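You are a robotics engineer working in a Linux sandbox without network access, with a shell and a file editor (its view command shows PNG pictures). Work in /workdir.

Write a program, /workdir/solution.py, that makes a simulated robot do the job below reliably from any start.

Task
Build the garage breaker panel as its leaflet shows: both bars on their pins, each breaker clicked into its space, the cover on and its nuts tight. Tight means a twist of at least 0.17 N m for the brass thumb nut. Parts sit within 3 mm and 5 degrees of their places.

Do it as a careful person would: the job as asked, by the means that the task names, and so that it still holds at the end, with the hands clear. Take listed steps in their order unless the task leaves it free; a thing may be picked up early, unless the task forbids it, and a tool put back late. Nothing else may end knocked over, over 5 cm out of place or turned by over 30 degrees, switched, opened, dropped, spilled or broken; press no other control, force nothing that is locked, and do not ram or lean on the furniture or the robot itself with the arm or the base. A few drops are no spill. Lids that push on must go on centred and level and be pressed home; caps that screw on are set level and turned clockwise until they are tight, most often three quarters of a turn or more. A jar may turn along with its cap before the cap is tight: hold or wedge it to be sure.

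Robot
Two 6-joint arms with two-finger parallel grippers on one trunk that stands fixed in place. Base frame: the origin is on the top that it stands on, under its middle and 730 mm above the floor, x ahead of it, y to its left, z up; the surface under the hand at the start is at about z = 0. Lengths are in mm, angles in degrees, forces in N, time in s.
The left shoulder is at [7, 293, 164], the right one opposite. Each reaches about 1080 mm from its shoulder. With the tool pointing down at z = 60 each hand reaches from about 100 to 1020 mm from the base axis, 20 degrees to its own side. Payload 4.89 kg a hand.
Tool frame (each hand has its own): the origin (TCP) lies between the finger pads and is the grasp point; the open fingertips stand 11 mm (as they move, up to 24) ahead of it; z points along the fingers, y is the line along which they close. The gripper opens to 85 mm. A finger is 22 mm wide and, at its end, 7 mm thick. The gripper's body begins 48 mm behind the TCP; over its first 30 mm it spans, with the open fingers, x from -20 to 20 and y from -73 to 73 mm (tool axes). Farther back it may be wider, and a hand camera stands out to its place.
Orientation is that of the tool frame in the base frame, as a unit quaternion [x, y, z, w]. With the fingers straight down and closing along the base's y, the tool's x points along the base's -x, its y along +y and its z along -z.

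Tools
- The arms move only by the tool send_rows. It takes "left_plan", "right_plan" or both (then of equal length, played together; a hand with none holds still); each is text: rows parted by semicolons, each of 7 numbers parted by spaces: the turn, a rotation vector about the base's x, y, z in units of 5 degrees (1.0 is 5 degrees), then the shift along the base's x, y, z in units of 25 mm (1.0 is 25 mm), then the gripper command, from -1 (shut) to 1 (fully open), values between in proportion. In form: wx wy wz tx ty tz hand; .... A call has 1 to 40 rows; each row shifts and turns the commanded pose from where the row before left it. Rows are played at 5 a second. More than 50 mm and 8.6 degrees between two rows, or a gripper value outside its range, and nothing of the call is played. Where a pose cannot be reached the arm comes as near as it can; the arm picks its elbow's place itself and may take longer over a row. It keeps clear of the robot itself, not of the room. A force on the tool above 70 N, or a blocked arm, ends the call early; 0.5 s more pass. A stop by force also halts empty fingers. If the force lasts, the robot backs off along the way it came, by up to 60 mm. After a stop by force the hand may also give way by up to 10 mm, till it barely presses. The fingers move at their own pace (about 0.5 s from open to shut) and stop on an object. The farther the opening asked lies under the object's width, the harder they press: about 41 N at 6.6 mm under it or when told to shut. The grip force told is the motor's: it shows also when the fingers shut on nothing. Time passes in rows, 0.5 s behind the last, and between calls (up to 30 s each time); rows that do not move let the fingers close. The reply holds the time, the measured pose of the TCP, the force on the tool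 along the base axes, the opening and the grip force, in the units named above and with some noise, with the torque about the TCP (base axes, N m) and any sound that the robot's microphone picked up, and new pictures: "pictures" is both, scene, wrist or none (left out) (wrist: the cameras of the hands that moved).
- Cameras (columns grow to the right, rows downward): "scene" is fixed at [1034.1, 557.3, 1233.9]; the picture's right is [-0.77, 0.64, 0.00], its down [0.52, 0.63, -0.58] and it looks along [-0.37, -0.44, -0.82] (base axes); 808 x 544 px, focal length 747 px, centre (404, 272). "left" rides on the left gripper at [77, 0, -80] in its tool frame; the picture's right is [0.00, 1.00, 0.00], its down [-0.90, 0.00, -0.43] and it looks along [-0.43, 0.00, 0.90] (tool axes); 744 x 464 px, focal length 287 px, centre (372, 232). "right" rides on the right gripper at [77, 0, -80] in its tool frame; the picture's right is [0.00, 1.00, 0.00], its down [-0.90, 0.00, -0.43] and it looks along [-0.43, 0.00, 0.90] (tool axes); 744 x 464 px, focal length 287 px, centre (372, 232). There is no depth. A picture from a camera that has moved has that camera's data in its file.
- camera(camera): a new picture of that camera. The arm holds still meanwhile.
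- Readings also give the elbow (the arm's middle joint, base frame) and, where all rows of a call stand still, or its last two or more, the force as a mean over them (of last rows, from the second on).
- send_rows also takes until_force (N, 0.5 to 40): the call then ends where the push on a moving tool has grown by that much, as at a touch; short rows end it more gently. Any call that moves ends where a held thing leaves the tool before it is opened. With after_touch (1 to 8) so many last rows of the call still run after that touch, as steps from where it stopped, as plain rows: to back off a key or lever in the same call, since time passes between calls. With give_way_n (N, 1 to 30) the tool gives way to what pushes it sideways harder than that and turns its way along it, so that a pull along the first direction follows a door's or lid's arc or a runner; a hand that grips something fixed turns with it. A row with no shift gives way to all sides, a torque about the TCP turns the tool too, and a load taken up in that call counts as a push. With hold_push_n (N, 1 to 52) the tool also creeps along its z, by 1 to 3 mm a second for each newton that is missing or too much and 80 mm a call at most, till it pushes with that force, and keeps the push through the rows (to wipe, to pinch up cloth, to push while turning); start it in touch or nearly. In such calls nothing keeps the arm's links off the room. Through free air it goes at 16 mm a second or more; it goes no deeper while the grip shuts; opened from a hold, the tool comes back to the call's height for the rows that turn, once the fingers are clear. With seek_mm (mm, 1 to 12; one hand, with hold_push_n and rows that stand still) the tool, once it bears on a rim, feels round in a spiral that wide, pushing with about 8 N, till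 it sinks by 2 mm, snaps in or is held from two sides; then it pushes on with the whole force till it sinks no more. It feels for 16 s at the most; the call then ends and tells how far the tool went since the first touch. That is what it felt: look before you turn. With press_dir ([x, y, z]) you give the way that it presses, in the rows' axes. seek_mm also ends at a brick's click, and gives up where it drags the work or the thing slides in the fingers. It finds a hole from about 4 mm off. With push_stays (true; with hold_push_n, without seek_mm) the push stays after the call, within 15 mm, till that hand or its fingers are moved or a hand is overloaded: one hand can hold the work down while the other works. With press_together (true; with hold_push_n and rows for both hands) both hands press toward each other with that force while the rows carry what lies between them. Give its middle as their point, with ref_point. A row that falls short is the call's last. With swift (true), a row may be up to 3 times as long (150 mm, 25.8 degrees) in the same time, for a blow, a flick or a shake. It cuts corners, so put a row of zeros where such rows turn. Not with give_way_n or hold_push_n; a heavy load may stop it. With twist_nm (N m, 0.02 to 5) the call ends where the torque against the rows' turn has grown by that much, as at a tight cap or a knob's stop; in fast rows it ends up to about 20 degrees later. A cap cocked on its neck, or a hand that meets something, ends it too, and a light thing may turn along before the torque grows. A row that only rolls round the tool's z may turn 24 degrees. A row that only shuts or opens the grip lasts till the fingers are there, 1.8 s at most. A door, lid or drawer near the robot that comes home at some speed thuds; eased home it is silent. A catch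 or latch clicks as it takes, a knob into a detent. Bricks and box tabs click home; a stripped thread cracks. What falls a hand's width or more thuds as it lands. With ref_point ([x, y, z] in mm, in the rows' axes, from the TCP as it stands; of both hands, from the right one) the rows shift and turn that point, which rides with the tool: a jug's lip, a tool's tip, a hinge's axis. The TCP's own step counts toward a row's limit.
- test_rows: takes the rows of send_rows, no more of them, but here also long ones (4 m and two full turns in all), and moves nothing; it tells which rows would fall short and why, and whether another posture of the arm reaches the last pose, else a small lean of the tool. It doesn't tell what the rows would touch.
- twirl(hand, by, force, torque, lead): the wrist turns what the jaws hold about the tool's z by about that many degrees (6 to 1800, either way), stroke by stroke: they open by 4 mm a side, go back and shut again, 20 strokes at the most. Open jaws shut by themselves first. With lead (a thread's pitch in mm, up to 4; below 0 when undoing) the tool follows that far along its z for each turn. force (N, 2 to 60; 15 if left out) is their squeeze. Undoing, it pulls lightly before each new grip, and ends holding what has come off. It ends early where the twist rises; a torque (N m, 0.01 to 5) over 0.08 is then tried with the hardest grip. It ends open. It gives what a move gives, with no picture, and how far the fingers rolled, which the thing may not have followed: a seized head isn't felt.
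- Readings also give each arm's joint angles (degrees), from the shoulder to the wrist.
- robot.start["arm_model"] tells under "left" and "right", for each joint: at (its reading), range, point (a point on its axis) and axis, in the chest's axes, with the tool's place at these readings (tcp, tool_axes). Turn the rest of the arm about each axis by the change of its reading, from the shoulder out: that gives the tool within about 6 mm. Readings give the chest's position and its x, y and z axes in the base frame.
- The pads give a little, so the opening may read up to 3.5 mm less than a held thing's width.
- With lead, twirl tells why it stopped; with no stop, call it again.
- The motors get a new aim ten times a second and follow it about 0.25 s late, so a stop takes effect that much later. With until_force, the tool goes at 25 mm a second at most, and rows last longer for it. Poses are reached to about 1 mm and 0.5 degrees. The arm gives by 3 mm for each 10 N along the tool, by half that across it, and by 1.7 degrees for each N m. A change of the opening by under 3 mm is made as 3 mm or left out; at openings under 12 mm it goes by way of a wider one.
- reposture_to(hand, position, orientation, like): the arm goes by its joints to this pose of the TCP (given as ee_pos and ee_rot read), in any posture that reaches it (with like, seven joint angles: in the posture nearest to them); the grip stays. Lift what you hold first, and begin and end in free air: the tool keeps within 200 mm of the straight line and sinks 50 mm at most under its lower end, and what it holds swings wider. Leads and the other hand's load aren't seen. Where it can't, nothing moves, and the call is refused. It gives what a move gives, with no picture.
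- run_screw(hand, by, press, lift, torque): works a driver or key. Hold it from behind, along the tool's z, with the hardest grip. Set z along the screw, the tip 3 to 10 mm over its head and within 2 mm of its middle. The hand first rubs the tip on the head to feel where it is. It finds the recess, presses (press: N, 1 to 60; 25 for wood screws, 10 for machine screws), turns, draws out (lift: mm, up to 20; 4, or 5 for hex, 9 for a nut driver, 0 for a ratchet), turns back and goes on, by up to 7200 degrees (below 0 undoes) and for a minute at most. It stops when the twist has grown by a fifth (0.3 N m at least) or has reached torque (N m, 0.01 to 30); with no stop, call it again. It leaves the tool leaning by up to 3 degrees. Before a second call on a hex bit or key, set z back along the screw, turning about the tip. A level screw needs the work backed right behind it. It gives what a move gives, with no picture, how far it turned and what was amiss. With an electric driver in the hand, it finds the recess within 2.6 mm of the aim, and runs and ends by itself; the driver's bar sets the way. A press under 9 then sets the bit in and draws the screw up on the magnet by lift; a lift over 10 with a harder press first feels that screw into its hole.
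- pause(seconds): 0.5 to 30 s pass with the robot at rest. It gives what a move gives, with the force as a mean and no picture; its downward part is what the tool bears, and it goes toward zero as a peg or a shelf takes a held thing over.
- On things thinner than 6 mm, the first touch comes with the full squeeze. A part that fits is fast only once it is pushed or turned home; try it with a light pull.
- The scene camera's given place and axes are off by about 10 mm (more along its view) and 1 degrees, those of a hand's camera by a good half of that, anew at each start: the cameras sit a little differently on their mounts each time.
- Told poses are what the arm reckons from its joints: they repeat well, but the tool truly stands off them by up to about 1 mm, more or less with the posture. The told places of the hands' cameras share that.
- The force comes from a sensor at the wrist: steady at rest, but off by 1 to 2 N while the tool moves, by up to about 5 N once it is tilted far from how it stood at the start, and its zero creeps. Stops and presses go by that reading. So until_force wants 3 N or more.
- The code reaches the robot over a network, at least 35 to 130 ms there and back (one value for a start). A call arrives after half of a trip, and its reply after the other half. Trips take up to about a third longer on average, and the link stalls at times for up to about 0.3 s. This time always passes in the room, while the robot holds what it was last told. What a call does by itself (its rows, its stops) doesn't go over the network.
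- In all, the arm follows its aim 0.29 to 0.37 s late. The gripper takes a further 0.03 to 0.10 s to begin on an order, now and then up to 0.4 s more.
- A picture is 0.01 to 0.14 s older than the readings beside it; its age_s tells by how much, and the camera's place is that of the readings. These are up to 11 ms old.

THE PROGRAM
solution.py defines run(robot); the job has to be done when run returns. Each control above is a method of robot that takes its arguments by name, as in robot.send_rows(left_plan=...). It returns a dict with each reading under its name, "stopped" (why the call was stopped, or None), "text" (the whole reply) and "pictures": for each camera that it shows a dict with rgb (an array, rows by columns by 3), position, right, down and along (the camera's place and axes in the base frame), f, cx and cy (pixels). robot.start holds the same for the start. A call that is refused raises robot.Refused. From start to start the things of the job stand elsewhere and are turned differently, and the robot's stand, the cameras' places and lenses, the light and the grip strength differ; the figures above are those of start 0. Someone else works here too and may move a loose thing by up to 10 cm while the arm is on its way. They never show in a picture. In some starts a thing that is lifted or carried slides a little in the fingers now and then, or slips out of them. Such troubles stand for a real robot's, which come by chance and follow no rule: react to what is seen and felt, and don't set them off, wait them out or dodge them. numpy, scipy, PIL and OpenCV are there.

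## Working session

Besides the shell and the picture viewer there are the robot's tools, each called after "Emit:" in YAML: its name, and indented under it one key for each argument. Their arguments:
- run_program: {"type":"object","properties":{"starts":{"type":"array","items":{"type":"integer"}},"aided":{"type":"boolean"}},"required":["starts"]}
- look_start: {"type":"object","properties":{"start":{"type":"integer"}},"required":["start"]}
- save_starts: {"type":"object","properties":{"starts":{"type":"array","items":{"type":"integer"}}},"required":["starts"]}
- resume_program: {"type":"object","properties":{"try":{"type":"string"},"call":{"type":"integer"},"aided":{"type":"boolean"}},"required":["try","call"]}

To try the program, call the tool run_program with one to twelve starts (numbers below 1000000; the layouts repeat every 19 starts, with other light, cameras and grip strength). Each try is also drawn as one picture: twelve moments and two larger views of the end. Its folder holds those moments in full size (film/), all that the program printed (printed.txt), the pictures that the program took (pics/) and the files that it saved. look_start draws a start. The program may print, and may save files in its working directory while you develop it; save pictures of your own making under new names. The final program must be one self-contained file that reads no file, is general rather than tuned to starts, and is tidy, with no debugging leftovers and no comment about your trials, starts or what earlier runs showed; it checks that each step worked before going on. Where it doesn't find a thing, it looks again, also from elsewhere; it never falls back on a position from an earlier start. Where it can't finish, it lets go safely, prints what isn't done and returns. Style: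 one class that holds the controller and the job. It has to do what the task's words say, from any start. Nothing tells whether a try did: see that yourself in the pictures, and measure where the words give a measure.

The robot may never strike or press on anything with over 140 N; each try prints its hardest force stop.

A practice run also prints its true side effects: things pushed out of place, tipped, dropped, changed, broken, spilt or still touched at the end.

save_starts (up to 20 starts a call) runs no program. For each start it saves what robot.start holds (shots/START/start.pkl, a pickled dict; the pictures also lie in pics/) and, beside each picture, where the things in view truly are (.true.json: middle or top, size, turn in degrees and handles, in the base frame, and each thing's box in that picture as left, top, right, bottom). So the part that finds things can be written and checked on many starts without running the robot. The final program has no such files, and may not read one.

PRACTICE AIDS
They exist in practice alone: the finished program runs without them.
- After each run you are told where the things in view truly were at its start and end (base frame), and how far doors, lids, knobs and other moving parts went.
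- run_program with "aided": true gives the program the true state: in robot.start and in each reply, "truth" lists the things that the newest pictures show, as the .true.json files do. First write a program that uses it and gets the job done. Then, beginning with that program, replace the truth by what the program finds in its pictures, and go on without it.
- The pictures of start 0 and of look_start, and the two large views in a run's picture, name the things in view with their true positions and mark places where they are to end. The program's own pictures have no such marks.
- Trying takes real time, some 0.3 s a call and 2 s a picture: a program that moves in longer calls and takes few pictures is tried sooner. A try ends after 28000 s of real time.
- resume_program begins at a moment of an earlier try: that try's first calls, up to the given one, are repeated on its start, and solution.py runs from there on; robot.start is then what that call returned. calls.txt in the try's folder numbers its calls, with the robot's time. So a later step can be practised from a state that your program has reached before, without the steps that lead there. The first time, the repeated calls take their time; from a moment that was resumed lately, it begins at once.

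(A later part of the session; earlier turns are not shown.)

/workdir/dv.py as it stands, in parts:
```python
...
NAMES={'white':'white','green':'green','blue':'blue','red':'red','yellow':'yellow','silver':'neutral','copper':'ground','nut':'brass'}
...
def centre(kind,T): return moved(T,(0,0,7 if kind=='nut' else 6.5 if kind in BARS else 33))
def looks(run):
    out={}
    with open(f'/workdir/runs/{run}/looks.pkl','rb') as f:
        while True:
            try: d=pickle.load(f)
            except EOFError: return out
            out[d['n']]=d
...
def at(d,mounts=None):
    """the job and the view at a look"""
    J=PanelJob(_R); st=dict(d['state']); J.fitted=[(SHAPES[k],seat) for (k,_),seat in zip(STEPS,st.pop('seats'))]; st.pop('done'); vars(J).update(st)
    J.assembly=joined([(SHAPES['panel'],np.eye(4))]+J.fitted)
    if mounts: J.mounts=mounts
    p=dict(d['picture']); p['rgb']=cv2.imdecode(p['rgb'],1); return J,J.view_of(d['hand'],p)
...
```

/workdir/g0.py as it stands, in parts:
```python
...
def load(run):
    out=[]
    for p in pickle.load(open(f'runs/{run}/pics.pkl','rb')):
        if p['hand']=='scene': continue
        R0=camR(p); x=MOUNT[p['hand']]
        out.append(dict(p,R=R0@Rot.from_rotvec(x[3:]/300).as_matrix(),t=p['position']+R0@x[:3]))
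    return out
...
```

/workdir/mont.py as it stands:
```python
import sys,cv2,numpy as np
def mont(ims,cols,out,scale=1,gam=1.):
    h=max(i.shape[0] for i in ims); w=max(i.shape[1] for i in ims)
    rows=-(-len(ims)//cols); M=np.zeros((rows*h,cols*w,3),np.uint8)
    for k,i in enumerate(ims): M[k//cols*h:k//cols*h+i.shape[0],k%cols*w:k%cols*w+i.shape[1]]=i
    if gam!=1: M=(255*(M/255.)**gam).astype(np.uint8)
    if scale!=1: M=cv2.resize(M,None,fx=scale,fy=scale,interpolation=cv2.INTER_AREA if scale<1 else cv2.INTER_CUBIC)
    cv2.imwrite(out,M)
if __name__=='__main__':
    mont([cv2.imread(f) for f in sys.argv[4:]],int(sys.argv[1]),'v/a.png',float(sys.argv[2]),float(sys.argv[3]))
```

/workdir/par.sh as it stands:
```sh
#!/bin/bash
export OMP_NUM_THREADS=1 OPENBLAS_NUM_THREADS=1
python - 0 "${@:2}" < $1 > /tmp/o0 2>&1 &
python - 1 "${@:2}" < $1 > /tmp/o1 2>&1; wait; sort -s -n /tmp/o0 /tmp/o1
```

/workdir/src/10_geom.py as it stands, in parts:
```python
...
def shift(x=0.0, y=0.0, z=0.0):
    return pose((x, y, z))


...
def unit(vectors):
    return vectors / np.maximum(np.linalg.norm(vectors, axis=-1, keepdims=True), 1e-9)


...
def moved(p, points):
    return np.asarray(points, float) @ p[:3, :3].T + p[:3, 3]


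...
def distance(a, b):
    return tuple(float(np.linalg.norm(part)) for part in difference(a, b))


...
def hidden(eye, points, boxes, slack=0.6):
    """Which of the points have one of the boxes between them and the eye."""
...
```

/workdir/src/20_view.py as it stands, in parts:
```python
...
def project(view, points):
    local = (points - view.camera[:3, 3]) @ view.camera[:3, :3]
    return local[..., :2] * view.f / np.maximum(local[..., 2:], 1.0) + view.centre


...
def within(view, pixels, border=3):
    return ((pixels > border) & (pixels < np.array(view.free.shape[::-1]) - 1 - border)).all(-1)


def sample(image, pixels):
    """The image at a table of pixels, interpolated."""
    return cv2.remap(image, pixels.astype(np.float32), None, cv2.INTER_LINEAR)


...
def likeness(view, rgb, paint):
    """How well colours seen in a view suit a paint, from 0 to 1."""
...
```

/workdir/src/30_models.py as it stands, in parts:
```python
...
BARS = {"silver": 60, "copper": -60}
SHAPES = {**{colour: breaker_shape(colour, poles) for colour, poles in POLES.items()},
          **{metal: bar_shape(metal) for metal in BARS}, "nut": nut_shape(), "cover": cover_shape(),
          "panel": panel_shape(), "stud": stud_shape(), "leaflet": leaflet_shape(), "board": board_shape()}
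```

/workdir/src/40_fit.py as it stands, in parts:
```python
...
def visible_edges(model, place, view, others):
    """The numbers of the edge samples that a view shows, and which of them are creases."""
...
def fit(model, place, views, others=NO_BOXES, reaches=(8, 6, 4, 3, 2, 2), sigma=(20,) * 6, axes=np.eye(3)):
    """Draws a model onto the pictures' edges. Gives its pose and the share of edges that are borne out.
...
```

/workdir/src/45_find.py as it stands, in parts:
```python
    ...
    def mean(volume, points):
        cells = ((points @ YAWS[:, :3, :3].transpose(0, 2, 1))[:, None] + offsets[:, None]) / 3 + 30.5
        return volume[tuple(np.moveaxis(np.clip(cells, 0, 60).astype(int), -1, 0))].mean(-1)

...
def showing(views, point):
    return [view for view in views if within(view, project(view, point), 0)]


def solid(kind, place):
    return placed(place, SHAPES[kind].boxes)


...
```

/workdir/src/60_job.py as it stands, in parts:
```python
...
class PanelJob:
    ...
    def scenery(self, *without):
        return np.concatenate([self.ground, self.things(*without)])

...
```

```bash
cd /workdir
grep -n "PLAN\|SETBACK" runs/011_start0/log.txt | cut -c1-200; tail -n 260 runs/011_start0/log.txt | cut -c1-230 | head -130
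```

```text
57:PLAN call 30 step 0 silver silver right  cost 0.9 part [ 399.1 -295.5   19.5    0.     0.    90. ] w 12 tilt 0
89:PLAN call 52 step 1 copper copper right  cost 0.9 part [ 449.1 -294.6   19.4    0.     0.    90. ] w 12 tilt 0
119:PLAN call 74 step 2 white white right HANDOVER cost 0.7 part [ 526.5 -326.4   31.3   58.4  -75.6   58.4] w 74 tilt 0
167:PLAN call 112 step 3 blue blue right  cost 1.3 part [ 702.8 -192.3   12.    -0.     0.   -90.8] w 44 tilt 0
199:PLAN call 135 step 4 red red right HANDOVER cost 1.3 part [ 720.2 -136.9   21.5  -24.   -87.7  -24. ] w 74 tilt 0
248:PLAN call 173 step 5 blue blue right HANDOVER cost 1.1 part [ 682.2 -268.4   21.5 -103.2  -39.  -103.2] w 74 tilt 0
270:SETBACK the left hand does not see the blue part
338:PLAN call 231 step 5 blue blue right HANDOVER cost 1.3 part [ 796.4 -140.9    9.5   -0.5  -90.    -0.5] w 74 tilt 0
390:PLAN call 274 step 6 yellow yellow right HANDOVER cost 1.1 part [ 386.  -376.5   21.5   74.1  -66.    74.1] w 74 tilt 0
411:SETBACK the left hand does not see the yellow part
477:PLAN call 332 step 6 yellow yellow right HANDOVER cost 1.4 part [ 856.6 -111.5    9.5    0.2  -90.     0.2] w 74 tilt 0
523:PLAN call 370 step 7 green green right HANDOVER cost 0.7 part [ 513.6 -281.2   31.3  -96.3  -46.8  -96.3] w 74 tilt 0
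571:PLAN call 409 step 8 red red right HANDOVER cost 1.1 part [ 584.3 -184.9   21.5  119.   -16.2  119. ] w 74 tilt 0
592:SETBACK the left hand does not see the red part
654:PLAN call 467 step 8 red red right HANDOVER cost 1.1 part [ 675.5 -170.    21.5    0.1  -90.     0.1] w 74 tilt 0
706:PLAN call 510 step 9 blue blue right HANDOVER cost 2.4 part [733.9  84.5  12.3  30.4 -71.9  23.1] w 74 tilt 16
714:SETBACK a part is not where it was
758:PLAN call 540 step 9 blue blue right HANDOVER cost 1.6 part [804.4  88.8   9.5  29.4 -86.5  29.4] w 74 tilt 0
805:PLAN call 578 step 10 red red right HANDOVER cost 1.5 part [713.  -38.2  21.4 -53.2 -78.1 -53.2] w 74 tilt 0
826:SETBACK the left hand does not see the red part
884:PLAN call 636 step 10 red red right HANDOVER cost 1.2 part [ 676.4 -110.7   21.5    0.1  -90.     0.1] w 74 tilt 0
930:PLAN call 674 step 11 blue blue right ASIDE [ 623.8 -290.4   12.     0.     0.     0. ] cost 2.9 part [ 633.6 -459.7    9.5  -61.2  -55.2  -80. ] w 74 tilt 14
956:PLAN call 696 step 11 blue blue right  cost 1.1 part [ 624.2 -290.1   12.    -0.     0.    -0.1] w 44 tilt 0
985:PLAN call 719 step 12 cover cover left  cost 0.8 part [534.7 314.8  22.9   0.    0.   -0. ] w 4 tilt 0
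1035:PLAN call 762 step 13 nut nut left  cost 1.1 part [615.1 193.   11.9   0.    0.    4.3] w 24.5 tilt 0
1082:PLAN call 801 step 14 nut nut left  cost 0.9 part [643.7 123.8  11.9  -0.    0.   -0.7] w 24.5 tilt 0
1130:PLAN call 840 step 15 nut nut left  cost 1.4 part [686.4 142.5  11.9   0.    0.    5.9] w 24.5 tilt 0
1176:PLAN call 879 step 16 nut nut left  cost 1.0 part [587.7  14.1  11.9  -0.    0.   -2.6] w 24.5 tilt 0
700 1383 pick>take>steady  r 2  [ 627.2 -289.3  156.5] F [ 0.3 -0.4  0.4] M 0.02 0.07 0.02 w 55.2 
701 1384 pick>take>steady  r 2  [ 627.2 -289.3  156.4] F [ 0.3 -0.1  0.1] M -0.02 0.05 0.02 w 55.2 
702 1388 pick>take  r 10 7 [ 627.1 -290.2   76.2] F [ 0.4 -0.4  0.4] M 0.04 0.06 0.04 w 55.2 
703 1390 pick>take>grip  r 2  [ 627.1 -290.2   76.5] F [ 0.4 -0.4  0.4] M 0.03 0.06 0.03 w 44.0 
704 1391 lift  r 3 18 [ 627.1 -289.9   90.7] F [ 0.3  0.3 -1.3] M -0.07 0.05 0.01 w 44.0 
705 1393 lift  r 6  [ 627.4 -290.3  172.4] F [ 0.3  0.1 -0.9] M -0.06 0.05 0.01 w 44.0 
706 1398 lower>travel  r 19  [474.5 119.7 171. ] F [ 0.6 -0.6 -0.8] M 0.06 0.10 0.02 w 44.0 
707 lower>look CAM r
     gauge blue moved(tool axes) [-1.4  0.3  1.8  0.  -0.1  0. ] truth-est [ 1.  -0.6  2.4]
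     fit sight 65 0.53 moved [-0.1 -0.1 -0.  -0.  -0.   0. ]
708 1399 lower>steady  r 2  [475.5 120.6 168.4] F [ 0.5 -0.2 -0.9] M 0.00 0.09 0.03 w 44.0 
709 1400 lower>steady  r 2  [475.1 119.2 167.8] F [-0.1 -0.2 -0.6] M -0.01 0.02 0.03 w 44.0 
710 1402 lower>steady  r 2  [475.1 119.2 167.8] F [ 0.1 -0.2 -0.7] M -0.01 0.05 0.03 w 44.0 
711 1405 lower  r 8 9 [474.8 120.2 102.4] F [ 0.2  0.1 -0.6] M -0.03 0.06 0.03 w 44.0 
712 1406 lower>steady  r 2  [475.4 119.  101.5] F [ 0.  -0.3 -1. ] M 0.01 0.01 0.03 w 44.0 
713 1408 lower>steady  r 2  [475.2 119.1 102.5] F [ 0.2  0.  -0.5] M -0.02 0.06 0.04 w 44.0 
714 1409 lower>steady  r 2  [475.  118.4 102.1] F [ 0.1  0.  -0.7] M -0.02 0.04 0.01 w 44.0 
715 1412 lower  r 11 12 [475.1 118.7  87.7] F [-0.5 -1.3  6.9] M -0.08 0.13 0.08 w 44.0 
716 1414 click  r 15 40 [475.4 118.7  86.2] F [0. 0. 1.] M 0.03 0.02 0.11 w 44.0 TOUCH@11  heard: snap
717 1416 release>grip  r 2  [475.4 118.7  86.2] F [ 0.3 -0.1  0.4] M 0.00 0.07 0.04 w 54.0 
718 1418 confirm>back_off  r 5  [474.9 118.3 166.4] F [ 0.2 -0.2 -0.1] M 0.01 0.07 0.01 w 54.0 
719 confirm>look CAM r
     fit sight 65 0.57 moved [ 0. -0. -0. -0. -0. -0.]
     rated confirm blue 0.16 moved [ 0.  -0.9 -0.7  0.  -0.1 -0. ] truth-est [ 1.1 -0.3  1. ]
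PLAN call 719 step 12 cover cover left  cost 0.8 part [534.7 314.8  22.9   0.    0.   -0. ] w 4 tilt 0
720 1422 pick>park>travel  r 17  [ 449.6 -409.4  379.2] F [0.3 0.  0.2] M -0.02 0.08 0.03 w 54.0 
721 1424 pick>travel  l 9  [534.  269.5 130.5] F [-0.1  0.3  0.6] M -0.06 0.03 -0.02 w 18.0 
722 pick>look CAM l
     rated review cover 0.63 moved [ 0.5 -0.   0.3  0.2  0.1  0. ] truth-est [-0.2  0.2  0.8]
     rated review nut 0.39 moved [-0.1  0.7 -0.   0.   0.   0.1] truth-est [ 28.9 -69.    0.1]
723 1426 pick>take>steady  l 2  [535.5 270.  130.4] F [-0.3  0.7  0.2] M -0.12 0.01 -0.02 w 18.0 
724 1427 pick>take>steady  l 2  [535.5 270.  130.4] F [-0.3  0.4  0.2] M -0.09 0.00 -0.03 w 18.0 
725 1428 pick>take>steady  l 2  [535.6 270.  130.3] F [-0.5  0.6  0.6] M -0.12 -0.02 -0.03 w 18.0 
726 1432 pick>take  l 10 7 [535.3 269.8  50.7] F [ 0.2 -0.3 -0.4] M 0.02 0.08 -0.01 w 18.0 
727 1434 pick>take>grip  l 2  [535.3 269.8  50.8] F [-1.2  0.5  1.5] M -0.05 0.14 -0.01 w 4.0 
728 1435 lift  l 3 18 [534.7 269.3  64.7] F [-0.5 -0.8 -4.7] M -0.09 -0.03 -0.04 w 4.0 
729 1437 lift  l 5  [535.3 270.2 136.2] F [-0.6 -0.7 -5. ] M -0.09 -0.04 -0.03 w 4.0 
730 1440 lower>travel  l 14  [429.7   9.6 134.4] F [ 0.5 -0.1 -5.2] M 0.00 0.30 -0.05 w 4.0 
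731 lower>look CAM l
     gauge cover moved(tool axes) [ 1.3  0.2  0.1  0.1  0.4 -0.1] truth-est [-0.9 -1.7  0.6]
     fit sight 68 0.44 moved [ 1.4  0.2 -0.1  0.  -0.   0.1]
732 1442 lower>steady  l 2  [431.    8.6 129.7] F [-0.5 -0.1 -3.5] M 0.00 0.17 -0.02 w 4.0 
733 1443 lower>steady  l 2  [431.    8.6 129.7] F [-0.1 -0.2 -3.7] M 0.02 0.22 -0.02 w 4.0 
734 1444 lower>steady  l 2  [430.4   7.8 129.2] F [ 0.6 -0.7 -3.8] M 0.09 0.33 -0.02 w 4.0 
735 1446 lower  l 3 9 [431.    8.2 113. ] F [ 0.2 -0.3 -3.8] M 0.03 0.24 -0.02 w 4.0 
736 1447 lower>steady  l 2  [431.    8.2 113.8] F [ 0.   0.1 -3.8] M -0.02 0.21 -0.03 w 4.0 
737 1448 lower>steady  l 2  [431.2   9.1 113.3] F [-0.1  0.4 -4.5] M -0.07 0.21 -0.02 w 4.0 
738 1449 lower>steady  l 2  [430.7   8.3 114. ] F [-0.9  0.  -4.5] M 0.00 0.10 -0.03 w 4.0 
739 1451 lower  l 14 6 [430.9   8.9 107.1] F [ 0.1  1.2 -5.1] M -0.06 0.23 -0.04 w 4.0 TOUCH@6 
740 1452 lower  l 2  [430.9   7.5 114. ] F [ 0.1  0.7 -5. ] M -0.11 0.23 -0.03 w 4.0 
741 1453 lower>steady  l 2  [430.8   7.4 113.6] F [ 0.3  0.6 -4.6] M -0.09 0.27 -0.03 w 4.0 
742 1454 lower>steady  l 2  [430.8   7.4 113.6] F [ 0.2  0.4 -4.8] M -0.07 0.26 -0.03 w 4.0 
743 1456 lower>steady  l 2  [431.9   6.7 113.2] F [-0.5  0.5 -4.5] M -0.11 0.16 -0.04 w 4.0 
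744 1457 lower  l 14 6 [430.9   6.3 108.4] F [-0.6  0.1 -2.4] M -0.03 -0.02 -0.03 w 4.0 TOUCH@6 
745 1458 lower  l 2  [430.7   7.1 113. ] F [-0.5 -0.2 -4. ] M 0.00 0.16 -0.02 w 4.0 
746 1460 lower>steady  l 2  [431.2   8.1 113.6] F [-0.5 -0.9 -4.6] M 0.10 0.15 -0.01 w 4.0 
747 1461 lower>steady  l 2  [432.9   8.2 113.4] F [-1.4 -0.7 -5.2] M 0.06 0.02 -0.02 w 4.0 
748 1462 lower>steady  l 2  [431.9   7.5 114.2] F [-0.6 -0.1 -4.3] M -0.02 0.14 -0.04 w 4.0 
749 1464 lower  l 14 6 [431.9   7.6 108.3] F [-0.3 -0.2 -2.3] M 0.03 0.05 -0.01 w 4.0 TOUCH@6 
750 1465 lower  l 2  [431.5   7.6 113.2] F [-0.1 -0.1 -4.5] M -0.01 0.21 -0.04 w 4.0 
751 1466 lower>steady  l 2  [432.8   9.1 113.8] F [-1.1  0.  -4.1] M -0.01 0.06 -0.04 w 4.0 
752 1467 lower>steady  l 2  [431.1   9.  113.5] F [-0.7 -0.5 -4.1] M 0.05 0.13 -0.02 w 4.0 
753 1468 lower>steady  l 2  [432.4   9.2 113. ] F [-0.5 -0.3 -4.3] M 0.02 0.13 -0.03 w 4.0 
754 1470 lower  l 14 6 [432.2   9.3 107.8] F [-0.5  0.4 -3.1] M -0.01 0.13 -0.02 w 4.0 TOUCH@6 
755 1471 lower  l 2  [432.3   9.3 113.5] F [-0.6 -0.5 -4.7] M 0.07 0.14 -0.04 w 4.0 
756 1472 lower>steady  l 2  [430.9   8.9 113.4] F [ 0.1 -0.2 -4.5] M 0.02 0.23 -0.04 w 4.0 
757 1474 lower>steady  l 2  [431.1  10.2 113.7] F [ 0.5 -1.1 -4.8] M 0.13 0.28 -0.03 w 4.0 
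758 1475 lower>steady  l 2  [431.1  10.1 113.6] F [ 0.3 -0.9 -4.7] M 0.10 0.25 -0.04 w 4.0 
759 1478 lower  l 14 6 [430.9   9.8  91.3] F [-0.4  0.  -3.2] M -0.20 0.00 0.05 w 4.0 TOUCH@14 
760 1480 release>grip  l 2  [430.9   9.7  91.3] F [-0.5 -0.2 -0.5] M 0.00 -0.02 -0.01 w 12.8 
761 1481 confirm>back_off  l 5  [430.1  10.3 171.3] F [-0.7 -0.8 -0.7] M 0.08 -0.07 -0.02 w 12.8 
762 confirm>look CAM l
     fit sight 68 0.25 moved [ 1.   0.2 -0.2  0.  -0.   0.2]
     rated confirm cover 0.37 moved [ 0.3  0.9 -0.9  0.1 -0.3 -0.5] truth-est [ 0.  -1.4  1.2]
PLAN call 762 step 13 nut nut left  cost 1.1 part [615.1 193.   11.9   0.    0.    4.3] w 24.5 tilt 0
763 1486 pick>travel  l 14  [615.2 193.  120. ] F [ 0.1 -0.8  0.3] M 0.08 0.05 -0.03 w 36.0 
764 pick>look CAM l
     rated review nut 0.32 moved [ 0.5  0.6  0.  -0.   0.  -0. ] truth-est [0.3 0.2 0.1]
     rated review nut 0.27 moved [ 0.7 -0.4  0.  -0.   0.  -1.1] truth-est [ 28.2 -68.6   0.1]
765 1487 pick>take>steady  l 2  [615.9 192.1 119.8] F [-0.5 -0.8 -0.2] M 0.09 -0.03 -0.01 w 36.0 
766 1488 pick>take>steady  l 2  [615.7 193.7 119.8] F [-0.1 -0.9 -0.5] M 0.10 0.01 -0.02 w 36.0 
767 1489 pick>take>steady  l 2  [616.1 192.2 119.5] F [-0.3  0.1 -0.9] M -0.04 -0.01 -0.05 w 36.0 
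768 1493 pick>take  l 9 7 [615.7 192.6  40.4] F [-0.1 -0.9 -0.4] M 0.11 0.02 0.00 w 36.0 
769 1495 pick>take>grip  l 2  [615.7 192.5  40.5] F [-0.1 -0.7  0. ] M 0.06 0.04 -0.02 w 24.0 
770 1496 lift  l 3 18 [615.6 192.7  55.1] F [-0.4 -0.4 -0.6] M 0.02 -0.01 -0.03 w 24.0 
771 1498 lift  l 6  [615.7 192.6 135.6] F [-0.3 -0.7 -1.5] M 0.08 0.01 -0.04 w 24.0 
772 1503 lower>travel  l 22  [ 406.5 -123.   135.7] F [ 0.2 -0.2 -1.4] M 0.02 0.08 -0.04 w 24.0 
773 lower>look CAM l
     gauge nut moved(tool axes) [-1.2  0.1  1.4  0.  -0.6 -0. ] truth-est [180.8 137.9 -93.7]
     fit sight 74 0.39 moved [ 0.4  1.2 -0.1  0.   0.  -0. ]
     fit sight 1 0.33 moved [-0.9  0.1 -0.  -0.   0.  -0. ]
774 1505 lower>steady  l 2  [ 405.  -122.   131.1] F [-0.1  0.  -1.1] M -0.03 0.03 -0.01 w 24.0 
775 1506 lower>steady  l 2  [ 405.8 -121.2  132.1] F [ 0.   0.  -0.7] M -0.01 0.04 -0.05 w 24.0 
776 1507 lower>steady  l 2  [ 405.3 -122.1  130.9] F [-0.5  0.1 -0.6] M -0.04 -0.03 -0.03 w 24.0 
777 1508 lower  l 3 9 [ 405.3 -122.2  115. ] F [-0.4 -0.7 -0.2] M 0.08 -0.03 -0.01 w 24.0 
778 1510 lower>steady  l 2  [ 405.1 -120.7  114.7] F [-0.7 -0.6 -0.3] M 0.05 -0.06 -0.01 w 24.0 
779 1511 lower>steady  l 2  [ 405.2 -122.1  115.9] F [ 0.5  0.7 -0.1] M -0.13 0.11 -0.04 w 24.0 
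780 1512 lower>steady  l 2  [ 405.3 -122.2  114.6] F [ 0.6  0.3 -0.1] M -0.05 0.12 -0.02 w 24.0 
781 1514 lower  l 13 6 [ 405.2 -121.5  109.8] F [-1.1 -0.6  0.2] M 0.03 -0.09 0.00 w 23.2 TOUCH@6 
782 1515 lower  l 2  [ 406.2 -122.   115. ] F [-0.3 -0.6 -1. ] M 0.07 0.00 -0.04 w 23.2 
783 1516 lower>steady  l 2  [ 405.4 -122.8  115. ] F [-0.4  0.1 -1.5] M -0.04 -0.01 -0.04 w 23.2 
784 1517 lower>steady  l 2  [ 406.8 -122.6  114.8] F [-0.7 -0.2 -0.6] M 0.01 -0.07 -0.03 w 23.2 
785 1518 lower>steady  l 2  [ 406.  -122.1  114.7] F [-0.5 -0.1 -0.4] M 0.00 -0.01 -0.02 w 23.2 
786 1521 lower  l 13 6 [ 406.9 -122.9  100.8] F [ 3.3 -3.6  0.1] M 0.07 0.07 -0.01 w 23.2 TOUCH@10 
787 1522 release>grip  l 2  [ 406.3 -122.   100.9] F [-0.4 -0.5 -0.2] M 0.04 -0.01 -0.03 w 34.4 
788 1523 tighten>steady  l 2  [ 405.7 -122.9   99.8] F [ 0.  -0.8 -0.3] M 0.09 0.04 -0.01 w 34.4 
789 1524 tighten>steady  l 2  [ 406.  -122.1   99.8] F [-0.6  0.2 -0.3] M -0.05 -0.03 -0.03 w 34.4 
790 1526 tighten>steady  l 2  [ 406.  -122.1   99.7] F [-0.2  0.2 -0.1] M -0.05 0.02 -0.02 w 34.4 
791 1578 tighten twirl l 1  [ 407.6 -123.1   96.7] F [ 0.2 -1.  -0.2] M 0.12 0.08 -0.02 w 35.2  clock: 1578.4 left_ee_pos: [407.6, -123.1, 96.7] left_ee_rot: [0.992, 0.126, 0.002, -0.001] left_contact_force: [0.2, -1.0, -0.2] left
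792 1582 tighten>steady  l 16  [ 406.5 -121.4   96.8] F [ 0.2 -0.3 -0.9] M 0.04 0.08 -0.05 w 35.2 
793 1584 tighten>steady  l 2  [ 405.8 -122.4   96.4] F [ 0.2  0.1 -0.8] M -0.02 0.08 -0.03 w 35.2 
794 1585 tighten>steady  l 2  [ 405.7 -122.4   97.6] F [ 0.1  1.  -0.3] M -0.16 0.06 -0.03 w 35.2 
795 1638 tighten twirl l 1  [ 407.4 -123.    94.7] F [0.1 0.6 0. ] M -0.11 0.07 -0.04 w 37.6  clock: 1638.5 left_ee_pos: [407.4, -123.0, 94.7] left_ee_rot: [0.992, 0.125, -0.002, -0.001] left_contact_force: [0.1, 0.6, 0.0] left_me
796 1642 tighten>steady  l 16  [ 406.5 -122.9   94.3] F [-0.3  0.   0. ] M -0.01 0.01 -0.04 w 34.4 
797 1644 tighten>steady  l 2  [ 405.6 -122.2   95.2] F [ 0.  -0.3  0.1] M 0.03 0.05 -0.03 w 34.4 
798 1645 tighten>steady  l 2  [ 406.3 -122.9   94.5] F [-0.2 -0.2  0.4] M 0.02 0.03 -0.02 w 34.4 
799 1684 tighten twirl l 1  [ 407.2 -123.1   93. ] F [-1.1  0.3 -1. ] M -0.06 -0.13 -0.03 w 37.2 the twist at the wrist rose to the torque asked for clock: 1684.0 left_ee_pos: [407.2, -123.1, 93.0] left_ee_rot: [0.962, 0.275, 0.00
800 1686 confirm>back_off  l 5  [ 407.3 -123.   173.1] F [-0.1  0.8 -0.3] M -0.13 0.02 -0.05 w 34.0 
801 confirm>look CAM l
     fit sight 74 0.58 moved [ 2.1  1.1 -0.  -0.  -0.  -0.3]
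     rated confirm nut 0.25 moved [ 0.6 -0.6  0.3  0.   0.   0. ] truth-est [179.3 136.7 -54.3]
PLAN call 801 step 14 nut nut left  cost 0.9 part [643.7 123.8  11.9  -0.    0.   -0.7] w 24.5 tilt 0
802 1692 pick>travel  l 22  [643.5 123.3 119.8] F [-0.8  0.   0.3] M -0.01 -0.07 -0.01 w 34.0 
803 pick>look CAM l
     rated review nut 0.27 moved [-0.1 -0.2  0.  -0.  -0.  -0.9] truth-est [0.4 0.3 0.1]
     rated review nut 0.35 moved [ 0.4  0.3 -0.   0.   0.   0.4] truth-est [-42.4 -18.5   0.1]
     rated review nut 0.36 moved [ 0.5  0.5  0.  -0.   0.  -1.5] truth-est [ 0.3 -0.1  0.1]
804 1693 pick>take>steady  l 2  [643.4 123.2 119.8] F [-0.1  0.2  0.4] M -0.05 0.03 -0.03 w 34.0 
805 1694 pick>take>steady  l 2  [643.9 124.1 120. ] F [-0.6 -0.6  0.6] M 0.06 -0.03 -0.03 w 34.0 
806 1695 pick>take>steady  l 2  [643.9 124.1 119.9] F [ 0.1 -0.2  0.4] M 0.00 0.06 -0.04 w 34.0 
```

```bash
cd /workdir && tail -n 130 runs/011_start0/log.txt | grep -v ">steady" | cut -c1-170; cat runs/011_start0/printed.txt | tail; sed -n 390,412p runs/011_start0/log.txt | cut -c1-170
```

```text
807 1699 pick>take  l 10 7 [643.5 123.6  39.8] F [ 0.  -0.5  0.7] M 0.06 0.04 -0.02 w 34.0 
808 1701 pick>take>grip  l 2  [643.5 123.6  39.9] F [ 0.1 -0.4  0.6] M 0.06 0.05 -0.02 w 24.0 
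809 1702 lift  l 3 18 [643.6 123.5  55.3] F [-1.   0.4 -1.6] M -0.06 -0.11 -0.05 w 24.0 
810 1704 lift  l 5  [642.9 123.7 134.3] F [-0.4  0.  -1.1] M -0.01 0.01 -0.04 w 24.0 
811 1707 lower>travel  l 11  [407.2 142.6 134.2] F [-0.7  0.3  0. ] M -0.04 -0.07 -0.04 w 24.0 
812 lower>look CAM l
     gauge nut moved(tool axes) [-1.5 -0.1  1.5 -0.  -0.7 -0. ] truth-est [-0.6 -0.2  2.3]
     fit sight 79 0.40 moved [-0.2  1.  -0.3  0.  -0.   0.1]
     fit sight 1 0.64 moved [-0.7 -0.2 -0.   0.  -0.  -0. ]
816 1712 lower  l 3 9 [404.8 143.3 114.8] F [-0.2 -0.3  0.1] M 0.03 0.00 -0.01 w 24.0 
820 1718 lower  l 13 6 [404.5 143.7 109.1] F [0.  0.  0.7] M -0.06 0.02 -0.02 w 23.2 TOUCH@6 
821 1719 lower  l 2  [405.  143.1 114.4] F [-0.4 -0.3 -1.8] M 0.04 -0.01 -0.04 w 23.2 
825 1725 lower  l 13 6 [406.6 143.1 100.3] F [-0.7 -0.3  0.7] M 0.00 -0.08 -0.02 w 23.2 TOUCH@10 
826 1726 release>grip  l 2  [406.6 143.1 100.2] F [-0.7 -0.4  0. ] M 0.03 -0.05 -0.01 w 34.0 
830 1781 tighten twirl l 1  [408.  143.   96.1] F [-0.4  0.2 -0.8] M -0.03 -0.02 -0.02 w 35.2  clock: 1781.0 left_ee_pos: [408.0, 143.0, 96.1] left_ee_rot: [0.922, 0.387,
834 1841 tighten twirl l 1  [407.2 142.7  94. ] F [-0.7  0.2  0. ] M -0.04 -0.04 -0.03 w 37.6  clock: 1840.9 left_ee_pos: [407.2, 142.7, 94.0] left_ee_rot: [0.922, 0.387,
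838 1887 tighten twirl l 1  [407.7 142.7  91. ] F [ 0.3 -0.1 -0.6] M 0.01 0.10 -0.03 w 36.8 the twist at the wrist rose to the torque asked for clock: 1886.7 left_ee_pos:
839 1888 confirm>back_off  l 5  [407.6 142.8 171.2] F [-0.5  0.  -0.8] M -0.02 -0.01 -0.03 w 34.0 
840 confirm>look CAM l
     fit sight 79 0.52 moved [ 0.9  0.3 -0.1  0.  -0.  -0. ]
     rated confirm nut 0.26 moved [ 0.4  0.8 -0.1 -0.   0.  -0. ] truth-est [-1.3 -0.5  0.1]
PLAN call 840 step 15 nut nut left  cost 1.4 part [686.4 142.5  11.9   0.    0.    5.9] w 24.5 tilt 0
841 1894 pick>travel  l 19  [686.7 143.1 119.8] F [-0.9 -0.6  0.3] M 0.06 -0.09 -0.02 w 34.0 
842 pick>look CAM l
     rated review nut 0.25 moved [ 0.1  0.1  0.  -0.   0.  -1.6] truth-est [ -98.6 -128.6    0.1]
846 1901 pick>take  l 9 7 [686.9 142.7  39.5] F [ 0.4 -0.7 -0.8] M 0.07 0.10 -0.03 w 34.0 
847 1903 pick>take>grip  l 2  [686.9 142.7  39.6] F [ 0.5 -0.7 -0.4] M 0.07 0.12 -0.02 w 24.8 
848 1904 lift  l 3 18 [686.8 142.7  54.6] F [-1.4 -0.2 -1.3] M 0.00 -0.14 -0.04 w 24.8 
849 1906 lift  l 6  [686.4 142.8 135.3] F [-0.4  1.1 -1.6] M -0.18 -0.01 -0.04 w 24.8 
850 1910 lower>travel  l 15  [ 542.4 -124.5  134. ] F [ 0.1  0.2 -0.8] M -0.05 0.06 -0.03 w 24.8 
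851 lower>look CAM l
     gauge nut moved(tool axes) [-1.4  0.2  1.3  0.  -0.7 -0. ] truth-est [ 44.8 139.2 -93. ]
     fit sight 84 0.48 moved [-0.   1.4 -0.   0.   0.   0.2]
     fit sight 1 0.33 moved [-1.6 -0.3 -0.  -0.  -0.  -0. ]
855 1915 lower  l 3 9 [ 540.9 -122.2  114.8] F [-1.   0.7 -0.4] M -0.10 -0.07 -0.01 w 24.8 
859 1920 lower  l 13 6 [ 540.8 -122.1  109.1] F [-0.1 -0.3 -0.1] M 0.02 0.01 -0.03 w 24.8 TOUCH@6 
860 1922 lower  l 2  [ 540.6 -122.4  113.8] F [-0.3 -0.8 -1.3] M 0.10 0.00 -0.03 w 24.8 
864 1928 lower  l 13 6 [ 542.5 -122.9  100. ] F [-0.1  0.2  0.3] M -0.03 -0.10 0.00 w 24.8 TOUCH@9 
865 1929 release>grip  l 2  [ 542.5 -122.9   99.9] F [-0.7  0.2  0. ] M -0.04 -0.04 -0.02 w 34.8 
869 1985 tighten twirl l 1  [ 542.7 -123.8   97.3] F [-0.9  0.   0.1] M 0.00 -0.09 -0.03 w 37.6  clock: 1985.1 left_ee_pos: [542.7, -123.8, 97.3] left_ee_rot: [0.991, 0.1
873 2046 tighten twirl l 1  [ 542.6 -123.6   95.6] F [-0.6  0.  -0.2] M -0.02 -0.05 -0.04 w 36.0  clock: 2045.6 left_ee_pos: [542.6, -123.6, 95.6] left_ee_rot: [0.992, 0.
877 2091 tighten twirl l 1  [ 542.9 -123.5   94.9] F [-0.8 -0.1 -0.1] M 0.00 -0.09 -0.04 w 37.2 the twist at the wrist rose to the torque asked for clock: 2091.1 left_ee_
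878 2093 confirm>back_off  l 5  [ 542.9 -122.6  174.7] F [-0.6  0.1 -0.7] M -0.01 -0.05 -0.06 w 34.0 
879 confirm>look CAM l
     fit sight 84 0.42 moved [ 1.1  0.7 -0.2 -0.  -0.  -0.2]
     rated confirm nut 0.27 moved [ 0.3  0.5  0.3 -0.  -0.   0. ] truth-est [ 44.3 136.7 -54.1]
PLAN call 879 step 16 nut nut left  cost 1.0 part [587.7  14.1  11.9  -0.    0.   -2.6] w 24.5 tilt 0
880 2098 pick>travel  l 19  [588.1  14.1 120.2] F [-0.8 -0.6 -0.4] M 0.10 -0.09 -0.03 w 34.0 
881 pick>look CAM l
     rated review nut 0.30 moved [-0.3 -0.6  0.  -0.  -0.   0.2] truth-est [0.6 0.5 0.1]
883 2103 pick>take  l 10 7 [587.2  13.4  39.6] F [-0.8  0.6  0.6] M -0.08 -0.06 -0.03 w 34.0 
884 2105 pick>take>grip  l 2  [587.3  13.5  39.7] F [-0.9  0.   0.9] M -0.02 -0.09 -0.03 w 24.8 
885 2106 lift  l 3 18 [587.1  13.5  54.7] F [-0.8  0.2 -0.6] M -0.03 -0.07 -0.04 w 24.8 
886 2108 lift  l 6  [586.9  13.6 134.5] F [-0.5  0.2 -1.1] M -0.03 -0.05 -0.06 w 24.8 
887 2110 lower>travel  l 7  [542.8 142.  134.6] F [-1.3 -0.1 -0.9] M 0.01 -0.17 -0.04 w 24.8 
888 lower>look CAM l
     gauge nut moved(tool axes) [-0.8  0.   1.1  0.  -0.3 -0. ] truth-est [0.5 0.1 1.3]
     fit sight 89 0.53 moved [-0.8  0.4 -0.1  0.  -0.  -0.1]
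     fit sight 1 0.62 moved [-0.8  0.1 -0.  -0.  -0.  -0. ]
892 2116 lower  l 3 9 [541.3 143.5 114. ] F [-0.8  0.2 -0.8] M -0.03 -0.07 -0.02 w 24.8 
896 2121 lower  l 13 6 [541.6 143.  107.1] F [ 0.   0.  -1.1] M 0.02 -0.13 -0.02 w 24.8 TOUCH@7 
897 2122 lower  l 2  [540.  142.8 114.3] F [-0.8  0.3 -1.4] M -0.04 -0.06 -0.07 w 24.8 
901 2128 lower  l 13 6 [542.1 143.2 100.1] F [-0.5 -0.2 -0.4] M 0.05 -0.02 -0.02 w 24.8 TOUCH@9 
902 2129 release>grip  l 2  [542.1 143.2 100.1] F [-0.6 -0.5 -0.3] M 0.06 -0.06 -0.03 w 34.8 
906 2187 tighten twirl l 1  [541.9 143.6  97.8] F [0.1 0.2 0.3] M -0.02 0.06 -0.04 w 37.6  clock: 2187.2 left_ee_pos: [541.9, 143.6, 97.8] left_ee_rot: [0.925, 0.379, 0.0
910 2247 tighten twirl l 1  [542.6 142.3  95.1] F [-0.4  1.  -0.3] M -0.15 0.01 -0.03 w 35.2  clock: 2246.9 left_ee_pos: [542.6, 142.3, 95.1] left_ee_rot: [0.924, 0.383, 
914 2292 tighten twirl l 1  [542.9 142.   93.5] F [-0.2 -0.7 -0.2] M 0.10 0.04 -0.04 w 37.2 the twist at the wrist rose to the torque asked for clock: 2292.0 left_ee_pos:
915 2294 confirm>back_off  l 5  [542.9 142.  173.8] F [-1.1  0.1 -0.3] M -0.01 -0.11 -0.05 w 34.4 
916 confirm>look CAM l
     fit sight 89 0.45 moved [ 0.2  0.8 -0.1  0.  -0.  -0.2]
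     rated confirm nut 0.30 moved [-0.6  1.  -0.1 -0.  -0.  -0. ] truth-est [-1.1 -0.7  0.1]
917 2298 let_go>park>travel  l 16  [450.4 410.2 380.1] F [ 0.2  0.1 -1. ] M -0.02 0.08 -0.05 w 34.4 
Setback: the left hand does not see the blue part.
Setback: the left hand does not see the yellow part.
Setback: the left hand does not see the red part.
Setback: a part is not where it was.
Setback: the left hand does not see the red part.
The panel is built.
calls 917 clock 2297.9 real 3411 cpu 111
PLAN call 274 step 6 yellow yellow right HANDOVER cost 1.1 part [ 386.  -376.5   21.5   74.1  -66.    74.1] w 74 tilt 0
275 549 pick>park>travel  l 14  [450.2 408.6 379.9] F [ 0.4 -0.2 -0.6] M 0.05 0.07 -0.02 w 54.0 
276 552 pick>travel  r 13  [ 388.7 -397.6  108.4] F [0.5 0.1 0.4] M -0.05 0.07 0.01 w 85.2 
277 pick>look CAM r
     rated review yellow 0.36 moved [ 0.5  0.7 -0.2  0.1  0.  -0.2] truth-est [ 0.8 -1.4 -0.3]
278 554 pick>take>steady  r 2  [ 388.4 -396.2  108.4] F [ 0.7 -0.2  0.3] M 0.02 0.08 0.02 w 85.2 
279 555 pick>take>steady  r 2  [ 389.1 -397.1  108.6] F [0.6 0.  0.2] M -0.02 0.09 0.03 w 85.2 
280 556 pick>take>steady  r 2  [ 388.7 -396.4  108.4] F [0.7 0.2 0.4] M -0.06 0.07 0.02 w 85.2 
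281 560 pick>take  r 9 7 [ 389.  -396.5   29.5] F [ 0.9 -0.3  0.6] M 0.01 0.13 0.01 w 85.2 
282 562 pick>take>grip  r 2  [ 388.8 -396.4   29.7] F [ 0.3 -0.4  1. ] M 0.04 0.04 0.02 w 74.0 
283 564 lift  r 4 18 [ 388.6 -396.5   44.8] F [ 0.4  0.  -0.7] M -0.02 0.06 0.00 w 74.0 
284 566 lift  r 6  [ 388.4 -396.6  124.4] F [ 0.5  0.1 -0.8] M -0.04 0.07 -0.01 w 74.0 
285 572 hand_over>travel  r 26  [644.4 -16.4 165.7] F [ 0.6 -1.9 -1.6] M 0.18 0.02 0.01 w 74.0 
286 hand_over>look CAM r
     gauge yellow moved(tool axes) [-1.4  0.3  2.8 -0.  -1.  -0. ] truth-est [ 0.9 -1.6  1. ]
287 573 hand_over>steady  r 2  [645.2 -18.1 166.9] F [ 0.5 -2.1 -1.7] M 0.21 0.02 0.02 w 74.0 
288 574 hand_over>steady  r 2  [644.4 -18.8 167. ] F [ 0.3 -1.6 -1.4] M 0.14 0.01 0.01 w 74.0 
289 575 hand_over>steady  r 2  [644.5 -18.7 166.6] F [ 0.7 -1.3 -1.3] M 0.11 0.03 0.04 w 74.0 
290 579 hand_over>travel  l 15  [644.3  62.7 234. ] F [0.1 1.3 0.9] M -0.01 -0.08 0.00 w 54.0 
291 hand_over>look CAM l
     rated hand_over yellow 0.12 moved [ 0.8 -0.4  0.   0.   0.2 -0.3] truth-est [-0.2 -1.   0.5]
SETBACK the left hand does not see the yellow part
292 583 let_go>park>travel  l 15  [450.  409.9 380.5] F [-0.2  0.  -1. ] M 0.01 -0.02 -0.02 w 54.0 
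```

```bash
cd /workdir && cat > /tmp/t.py <<'E'
from dv import *
import collections
for r in (0,13,16,17):
    L=looks(f'011_start{r}')
    print(r,collections.Counter(d['stack'] for d in L.values()))
d=[d for d in L.values() if 'pick' in d['stack']][3]
print(d['truth'][:3])
E
python - < /tmp/t.py; for r in 13 16 17; do grep -n "SETBACK" runs/011_start$r/log.txt | cut -c1-100 | tr '\n' ';'; echo; done
```

```text
0 Counter({'survey>look': 60, 'hand_over>look': 24, 'pick>look': 23, 'lower>look': 17, 'confirm>look': 17, 'get_bearings>survey>look': 12, 'let_go>put_away>set_down>inspect>close_looks>look': 12, 'let_go>put_away>set_down>look': 4, 'set_down>inspect>close_looks>look': 3, 'set_down>look': 1})
13 Counter({'survey>look': 84, 'get_bearings>survey>look': 12, 'take_stock>inspect>close_looks>look': 12, 'pick>look': 10, 'hand_over>look': 8, 'lower>look': 7, 'confirm>look': 7, 'let_go>put_away>set_down>inspect>close_looks>look': 6, 'let_go>put_away>set_down>look': 2})
16 Counter({'survey>look': 84, 'get_bearings>survey>look': 12, 'pick>look': 8})
17 Counter({'survey>look': 84, 'get_bearings>survey>look': 12, 'pick>look': 11, 'set_down>inspect>close_looks>look': 3, 'lower>look': 2, 'confirm>look': 2, 'set_down>look': 1})
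[{'name': 'garage breaker panel', 'centre': [520.0, 3.0, 47.0], 'size': [300.0, 170.0, 70.0], 'yaw': 90.0, 'tilt': 0, 'foot_top_z': [12.0, 82.0]}, {'name': 'neutral bar', 'centre': [460.0, 3.0, 49.0], 'size': [120.0, 12.0, 13.0], 'yaw': 90.0, 'tilt': 0, 'foot_top_z': [42.0, 55.0]}, {'name': 'ground bar', 'centre': [580.0, 3.0, 49.0], 'size': [120.0, 12.0, 13.0], 'yaw': -90.0, 'tilt': 0, 'foot_top_z': [42.0, 55.0]}]
286:SETBACK the left hand does not see the yellow part;356:SETBACK a part is not where it was;426:SETBACK the left hand does not see the yellow part;539:SETBACK the yellow part is not seen in its seat;595:SETBACK no yellow part is in sight;651:SETBACK no yellow part is in sight;707:SETBACK no yellow part is in sight;763:SETBACK no yellow part is in sight;
64:SETBACK a part is not where it was;133:SETBACK a part is not where it was;202:SETBACK a part is not where it was;271:SETBACK a part is not where it was;340:SETBACK a part is not where it was;409:SETBACK a part is not where it was;478:SETBACK a part is not where it was;547:SETBACK a part is not where it was;
153:SETBACK a part is not where it was;217:SETBACK a part is not where it was;281:SETBACK a part is not where it was;345:SETBACK a part is not where it was;409:SETBACK a part is not where it was;473:SETBACK a part is not where it was;537:SETBACK a part is not where it was;601:SETBACK a part is not where it was;
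```

```bash
cd /workdir && cat > /tmp/p.py <<'E'
from dv import *
import sys
def shares(kind, place, views, others):
    blockers, out = np.concatenate([solid(kind, place), others]), []
    for paint, skin in SHAPES[kind].skin.items():
        points, normals, values = moved(place, skin[:, :3]), skin[:, 3:] @ place[:3, :3].T, []
        for view in views:
            eye = view.camera[:3, 3]
            facing = ((unit(eye - points) * normals).sum(1) > 0.3) & ((normals[:, 2] > 0.6) | (kind not in BARS))
            shown = points[facing & within(view, project(view, points))]
            shown = shown[~hidden(eye, shown, np.concatenate([blockers, view.robot]), 1.5)]
            if len(shown): values += list(likeness(view, sample(view.smooth, project(view, shown)[None])[0], paint))
        out += [np.mean(values) if values else 0,len(values)]
    return (out*2)[:4]
rng=np.random.default_rng(1); R=[]
for r in (0,13,16,17)[int(sys.argv[1])::2]:
    for n,d in looks(f'011_start{r}').items():
        if not d['stack'].startswith(('pick','confirm','lower')): continue
        J,v=at(d)
        for p in J.loose:
            c=centre(p.kind,p.place); 
            if p.kind=='cover': ok=True
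            else:
                e=[np.linalg.norm(c-t['centre']) for t in d['truth'] if t['name'].startswith(NAMES[p.kind])]; ok=bool(e) and min(e)<5
            if not ok or not showing([v],c): continue
            O=J.scenery(p); ne=len(visible_edges(SHAPES[p.kind],p.place,v,O)[0])
            if ne<15: continue
            rng_=np.linalg.norm(c-v.camera[:3,3])
            for neg in (0,1):
                T=p.place
                if neg:
                    a=rng.uniform(0,6.3); T=shift(*(rng.uniform(25,70)*np.array([np.cos(a),np.sin(a)])))@T
                    if not showing([v],T[:3,3]): continue
                    ne=len(visible_edges(SHAPES[p.kind],T,v,O)[0])
                    if ne<15: continue
                F,q=fit(SHAPES[p.kind],T,[v],O,sigma=(8,8,.2,.2,.2,8))
                R.append((r,n,p.kind,neg,ne,rng_,q,*shares(p.kind,F,[v],O),*distance(T,F)))
pickle.dump(R,open(f'/tmp/R{sys.argv[1]}.pkl','wb'))
E
time ./par.sh /tmp/p.py; cat > /tmp/t.py <<'E'
import pickle,numpy as np
np.set_printoptions(linewidth=200,suppress=True,precision=2)
R=pickle.load(open('/tmp/R0.pkl','rb'))+pickle.load(open('/tmp/R1.pkl','rb'))
for grp in (('white',),('green',),('blue',),('red',),('yellow',),('silver',),('copper',),('nut',),('cover',)):
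  for neg in (0,1):
    A=np.array([r[4:] for r in R if r[2] in grp and r[3]==neg and r[5]<300])
    if not len(A): continue
    P=(0,5,50) if not neg else (50,95,100)
    cap=A[A[:,6]>=6,5]
    print(grp[0],'neg' if neg else 'pos',len(A),'q',np.percentile(A[:,2],P),'c1',np.percentile(A[:,3],P),'c2',np.percentile(cap,P) if len(cap) else '','moved',np.percentile(A[:,7],(50,95,100)))
E
python - < /tmp/t.py
```

```text
white pos 13 q [0.46 0.46 0.49] c1 [0.91 0.91 0.96] c2 [0.98 0.99 1.  ] moved [1.69 2.15 2.37]
white neg 13 q [0.03 0.11 0.13] c1 [0.35 0.73 0.89] c2 [0.   0.21 0.36] moved [ 3.76  8.36 10.62]
green pos 20 q [0.44 0.47 0.6 ] c1 [0.83 0.86 1.  ] c2 [0.95 0.96 1.  ] moved [0.5  1.28 1.45]
green neg 18 q [0.03 0.1  0.17] c1 [0.33 0.75 0.77] c2 [0.   0.32 0.72] moved [ 2.5   6.52 10.25]
blue pos 51 q [0.47 0.54 0.63] c1 [0.81 0.87 0.98] c2 [0.82 0.89 1.  ] moved [0.75 1.35 1.65]
blue neg 44 q [0.03 0.15 0.26] c1 [0.18 0.6  0.87] c2 [0.   0.22 0.45] moved [2.61 6.21 7.79]
red pos 50 q [0.39 0.41 0.57] c1 [0.79 0.83 0.96] c2 [0.77 0.9  1.  ] moved [0.81 1.38 1.76]
red neg 45 q [0.03 0.17 0.22] c1 [0.38 0.74 0.82] c2 [0.   0.38 0.57] moved [ 3.54  7.96 11.78]
yellow pos 27 q [0.   0.39 0.56] c1 [0.68 0.78 0.91] c2 [0.94 0.95 0.96] moved [0.85 1.27 1.37]
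yellow neg 24 q [0.02 0.06 0.11] c1 [0.15 0.45 0.46] c2 [0.   0.01 0.09] moved [3.44 6.2  8.93]
silver pos 12 q [0.41 0.45 0.54] c1 [0.95 0.96 0.98] c2 [0.95 0.96 0.98] moved [0.42 0.75 0.97]
silver neg 12 q [0.06 0.08 0.09] c1 [0.   0.31 0.33] c2 [0.   0.31 0.33] moved [2.34 5.26 5.59]
copper pos 14 q [0.47 0.5  0.52] c1 [0.79 0.8  0.81] c2 [0.79 0.8  0.81] moved [0.25 0.78 1.02]
copper neg 14 q [0.06 0.33 0.33] c1 [0.   0.72 0.73] c2 [0.   0.72 0.73] moved [3.38 4.66 4.73]
nut pos 56 q [0.   0.   0.42] c1 [0.23 0.78 1.  ] c2 [0.23 0.92 1.  ] moved [0.67 1.97 2.11]
nut neg 43 q [0.02 0.09 0.12] c1 [0.   0.08 0.7 ] c2 [0.   0.08 0.7 ] moved [2.89 5.97 7.08]
cover pos 1 q [0.66 0.66 0.66] c1 [1. 1. 1.] c2 [1. 1. 1.] moved [0.55 0.55 0.55]
cover neg 1 q [0.09 0.09 0.09] c1 [0.55 0.55 0.55] c2 [0.55 0.55 0.55] moved [0.9 0.9 0.9]
real	0m5.417s
user	0m8.356s
sys	0m0.286s
```

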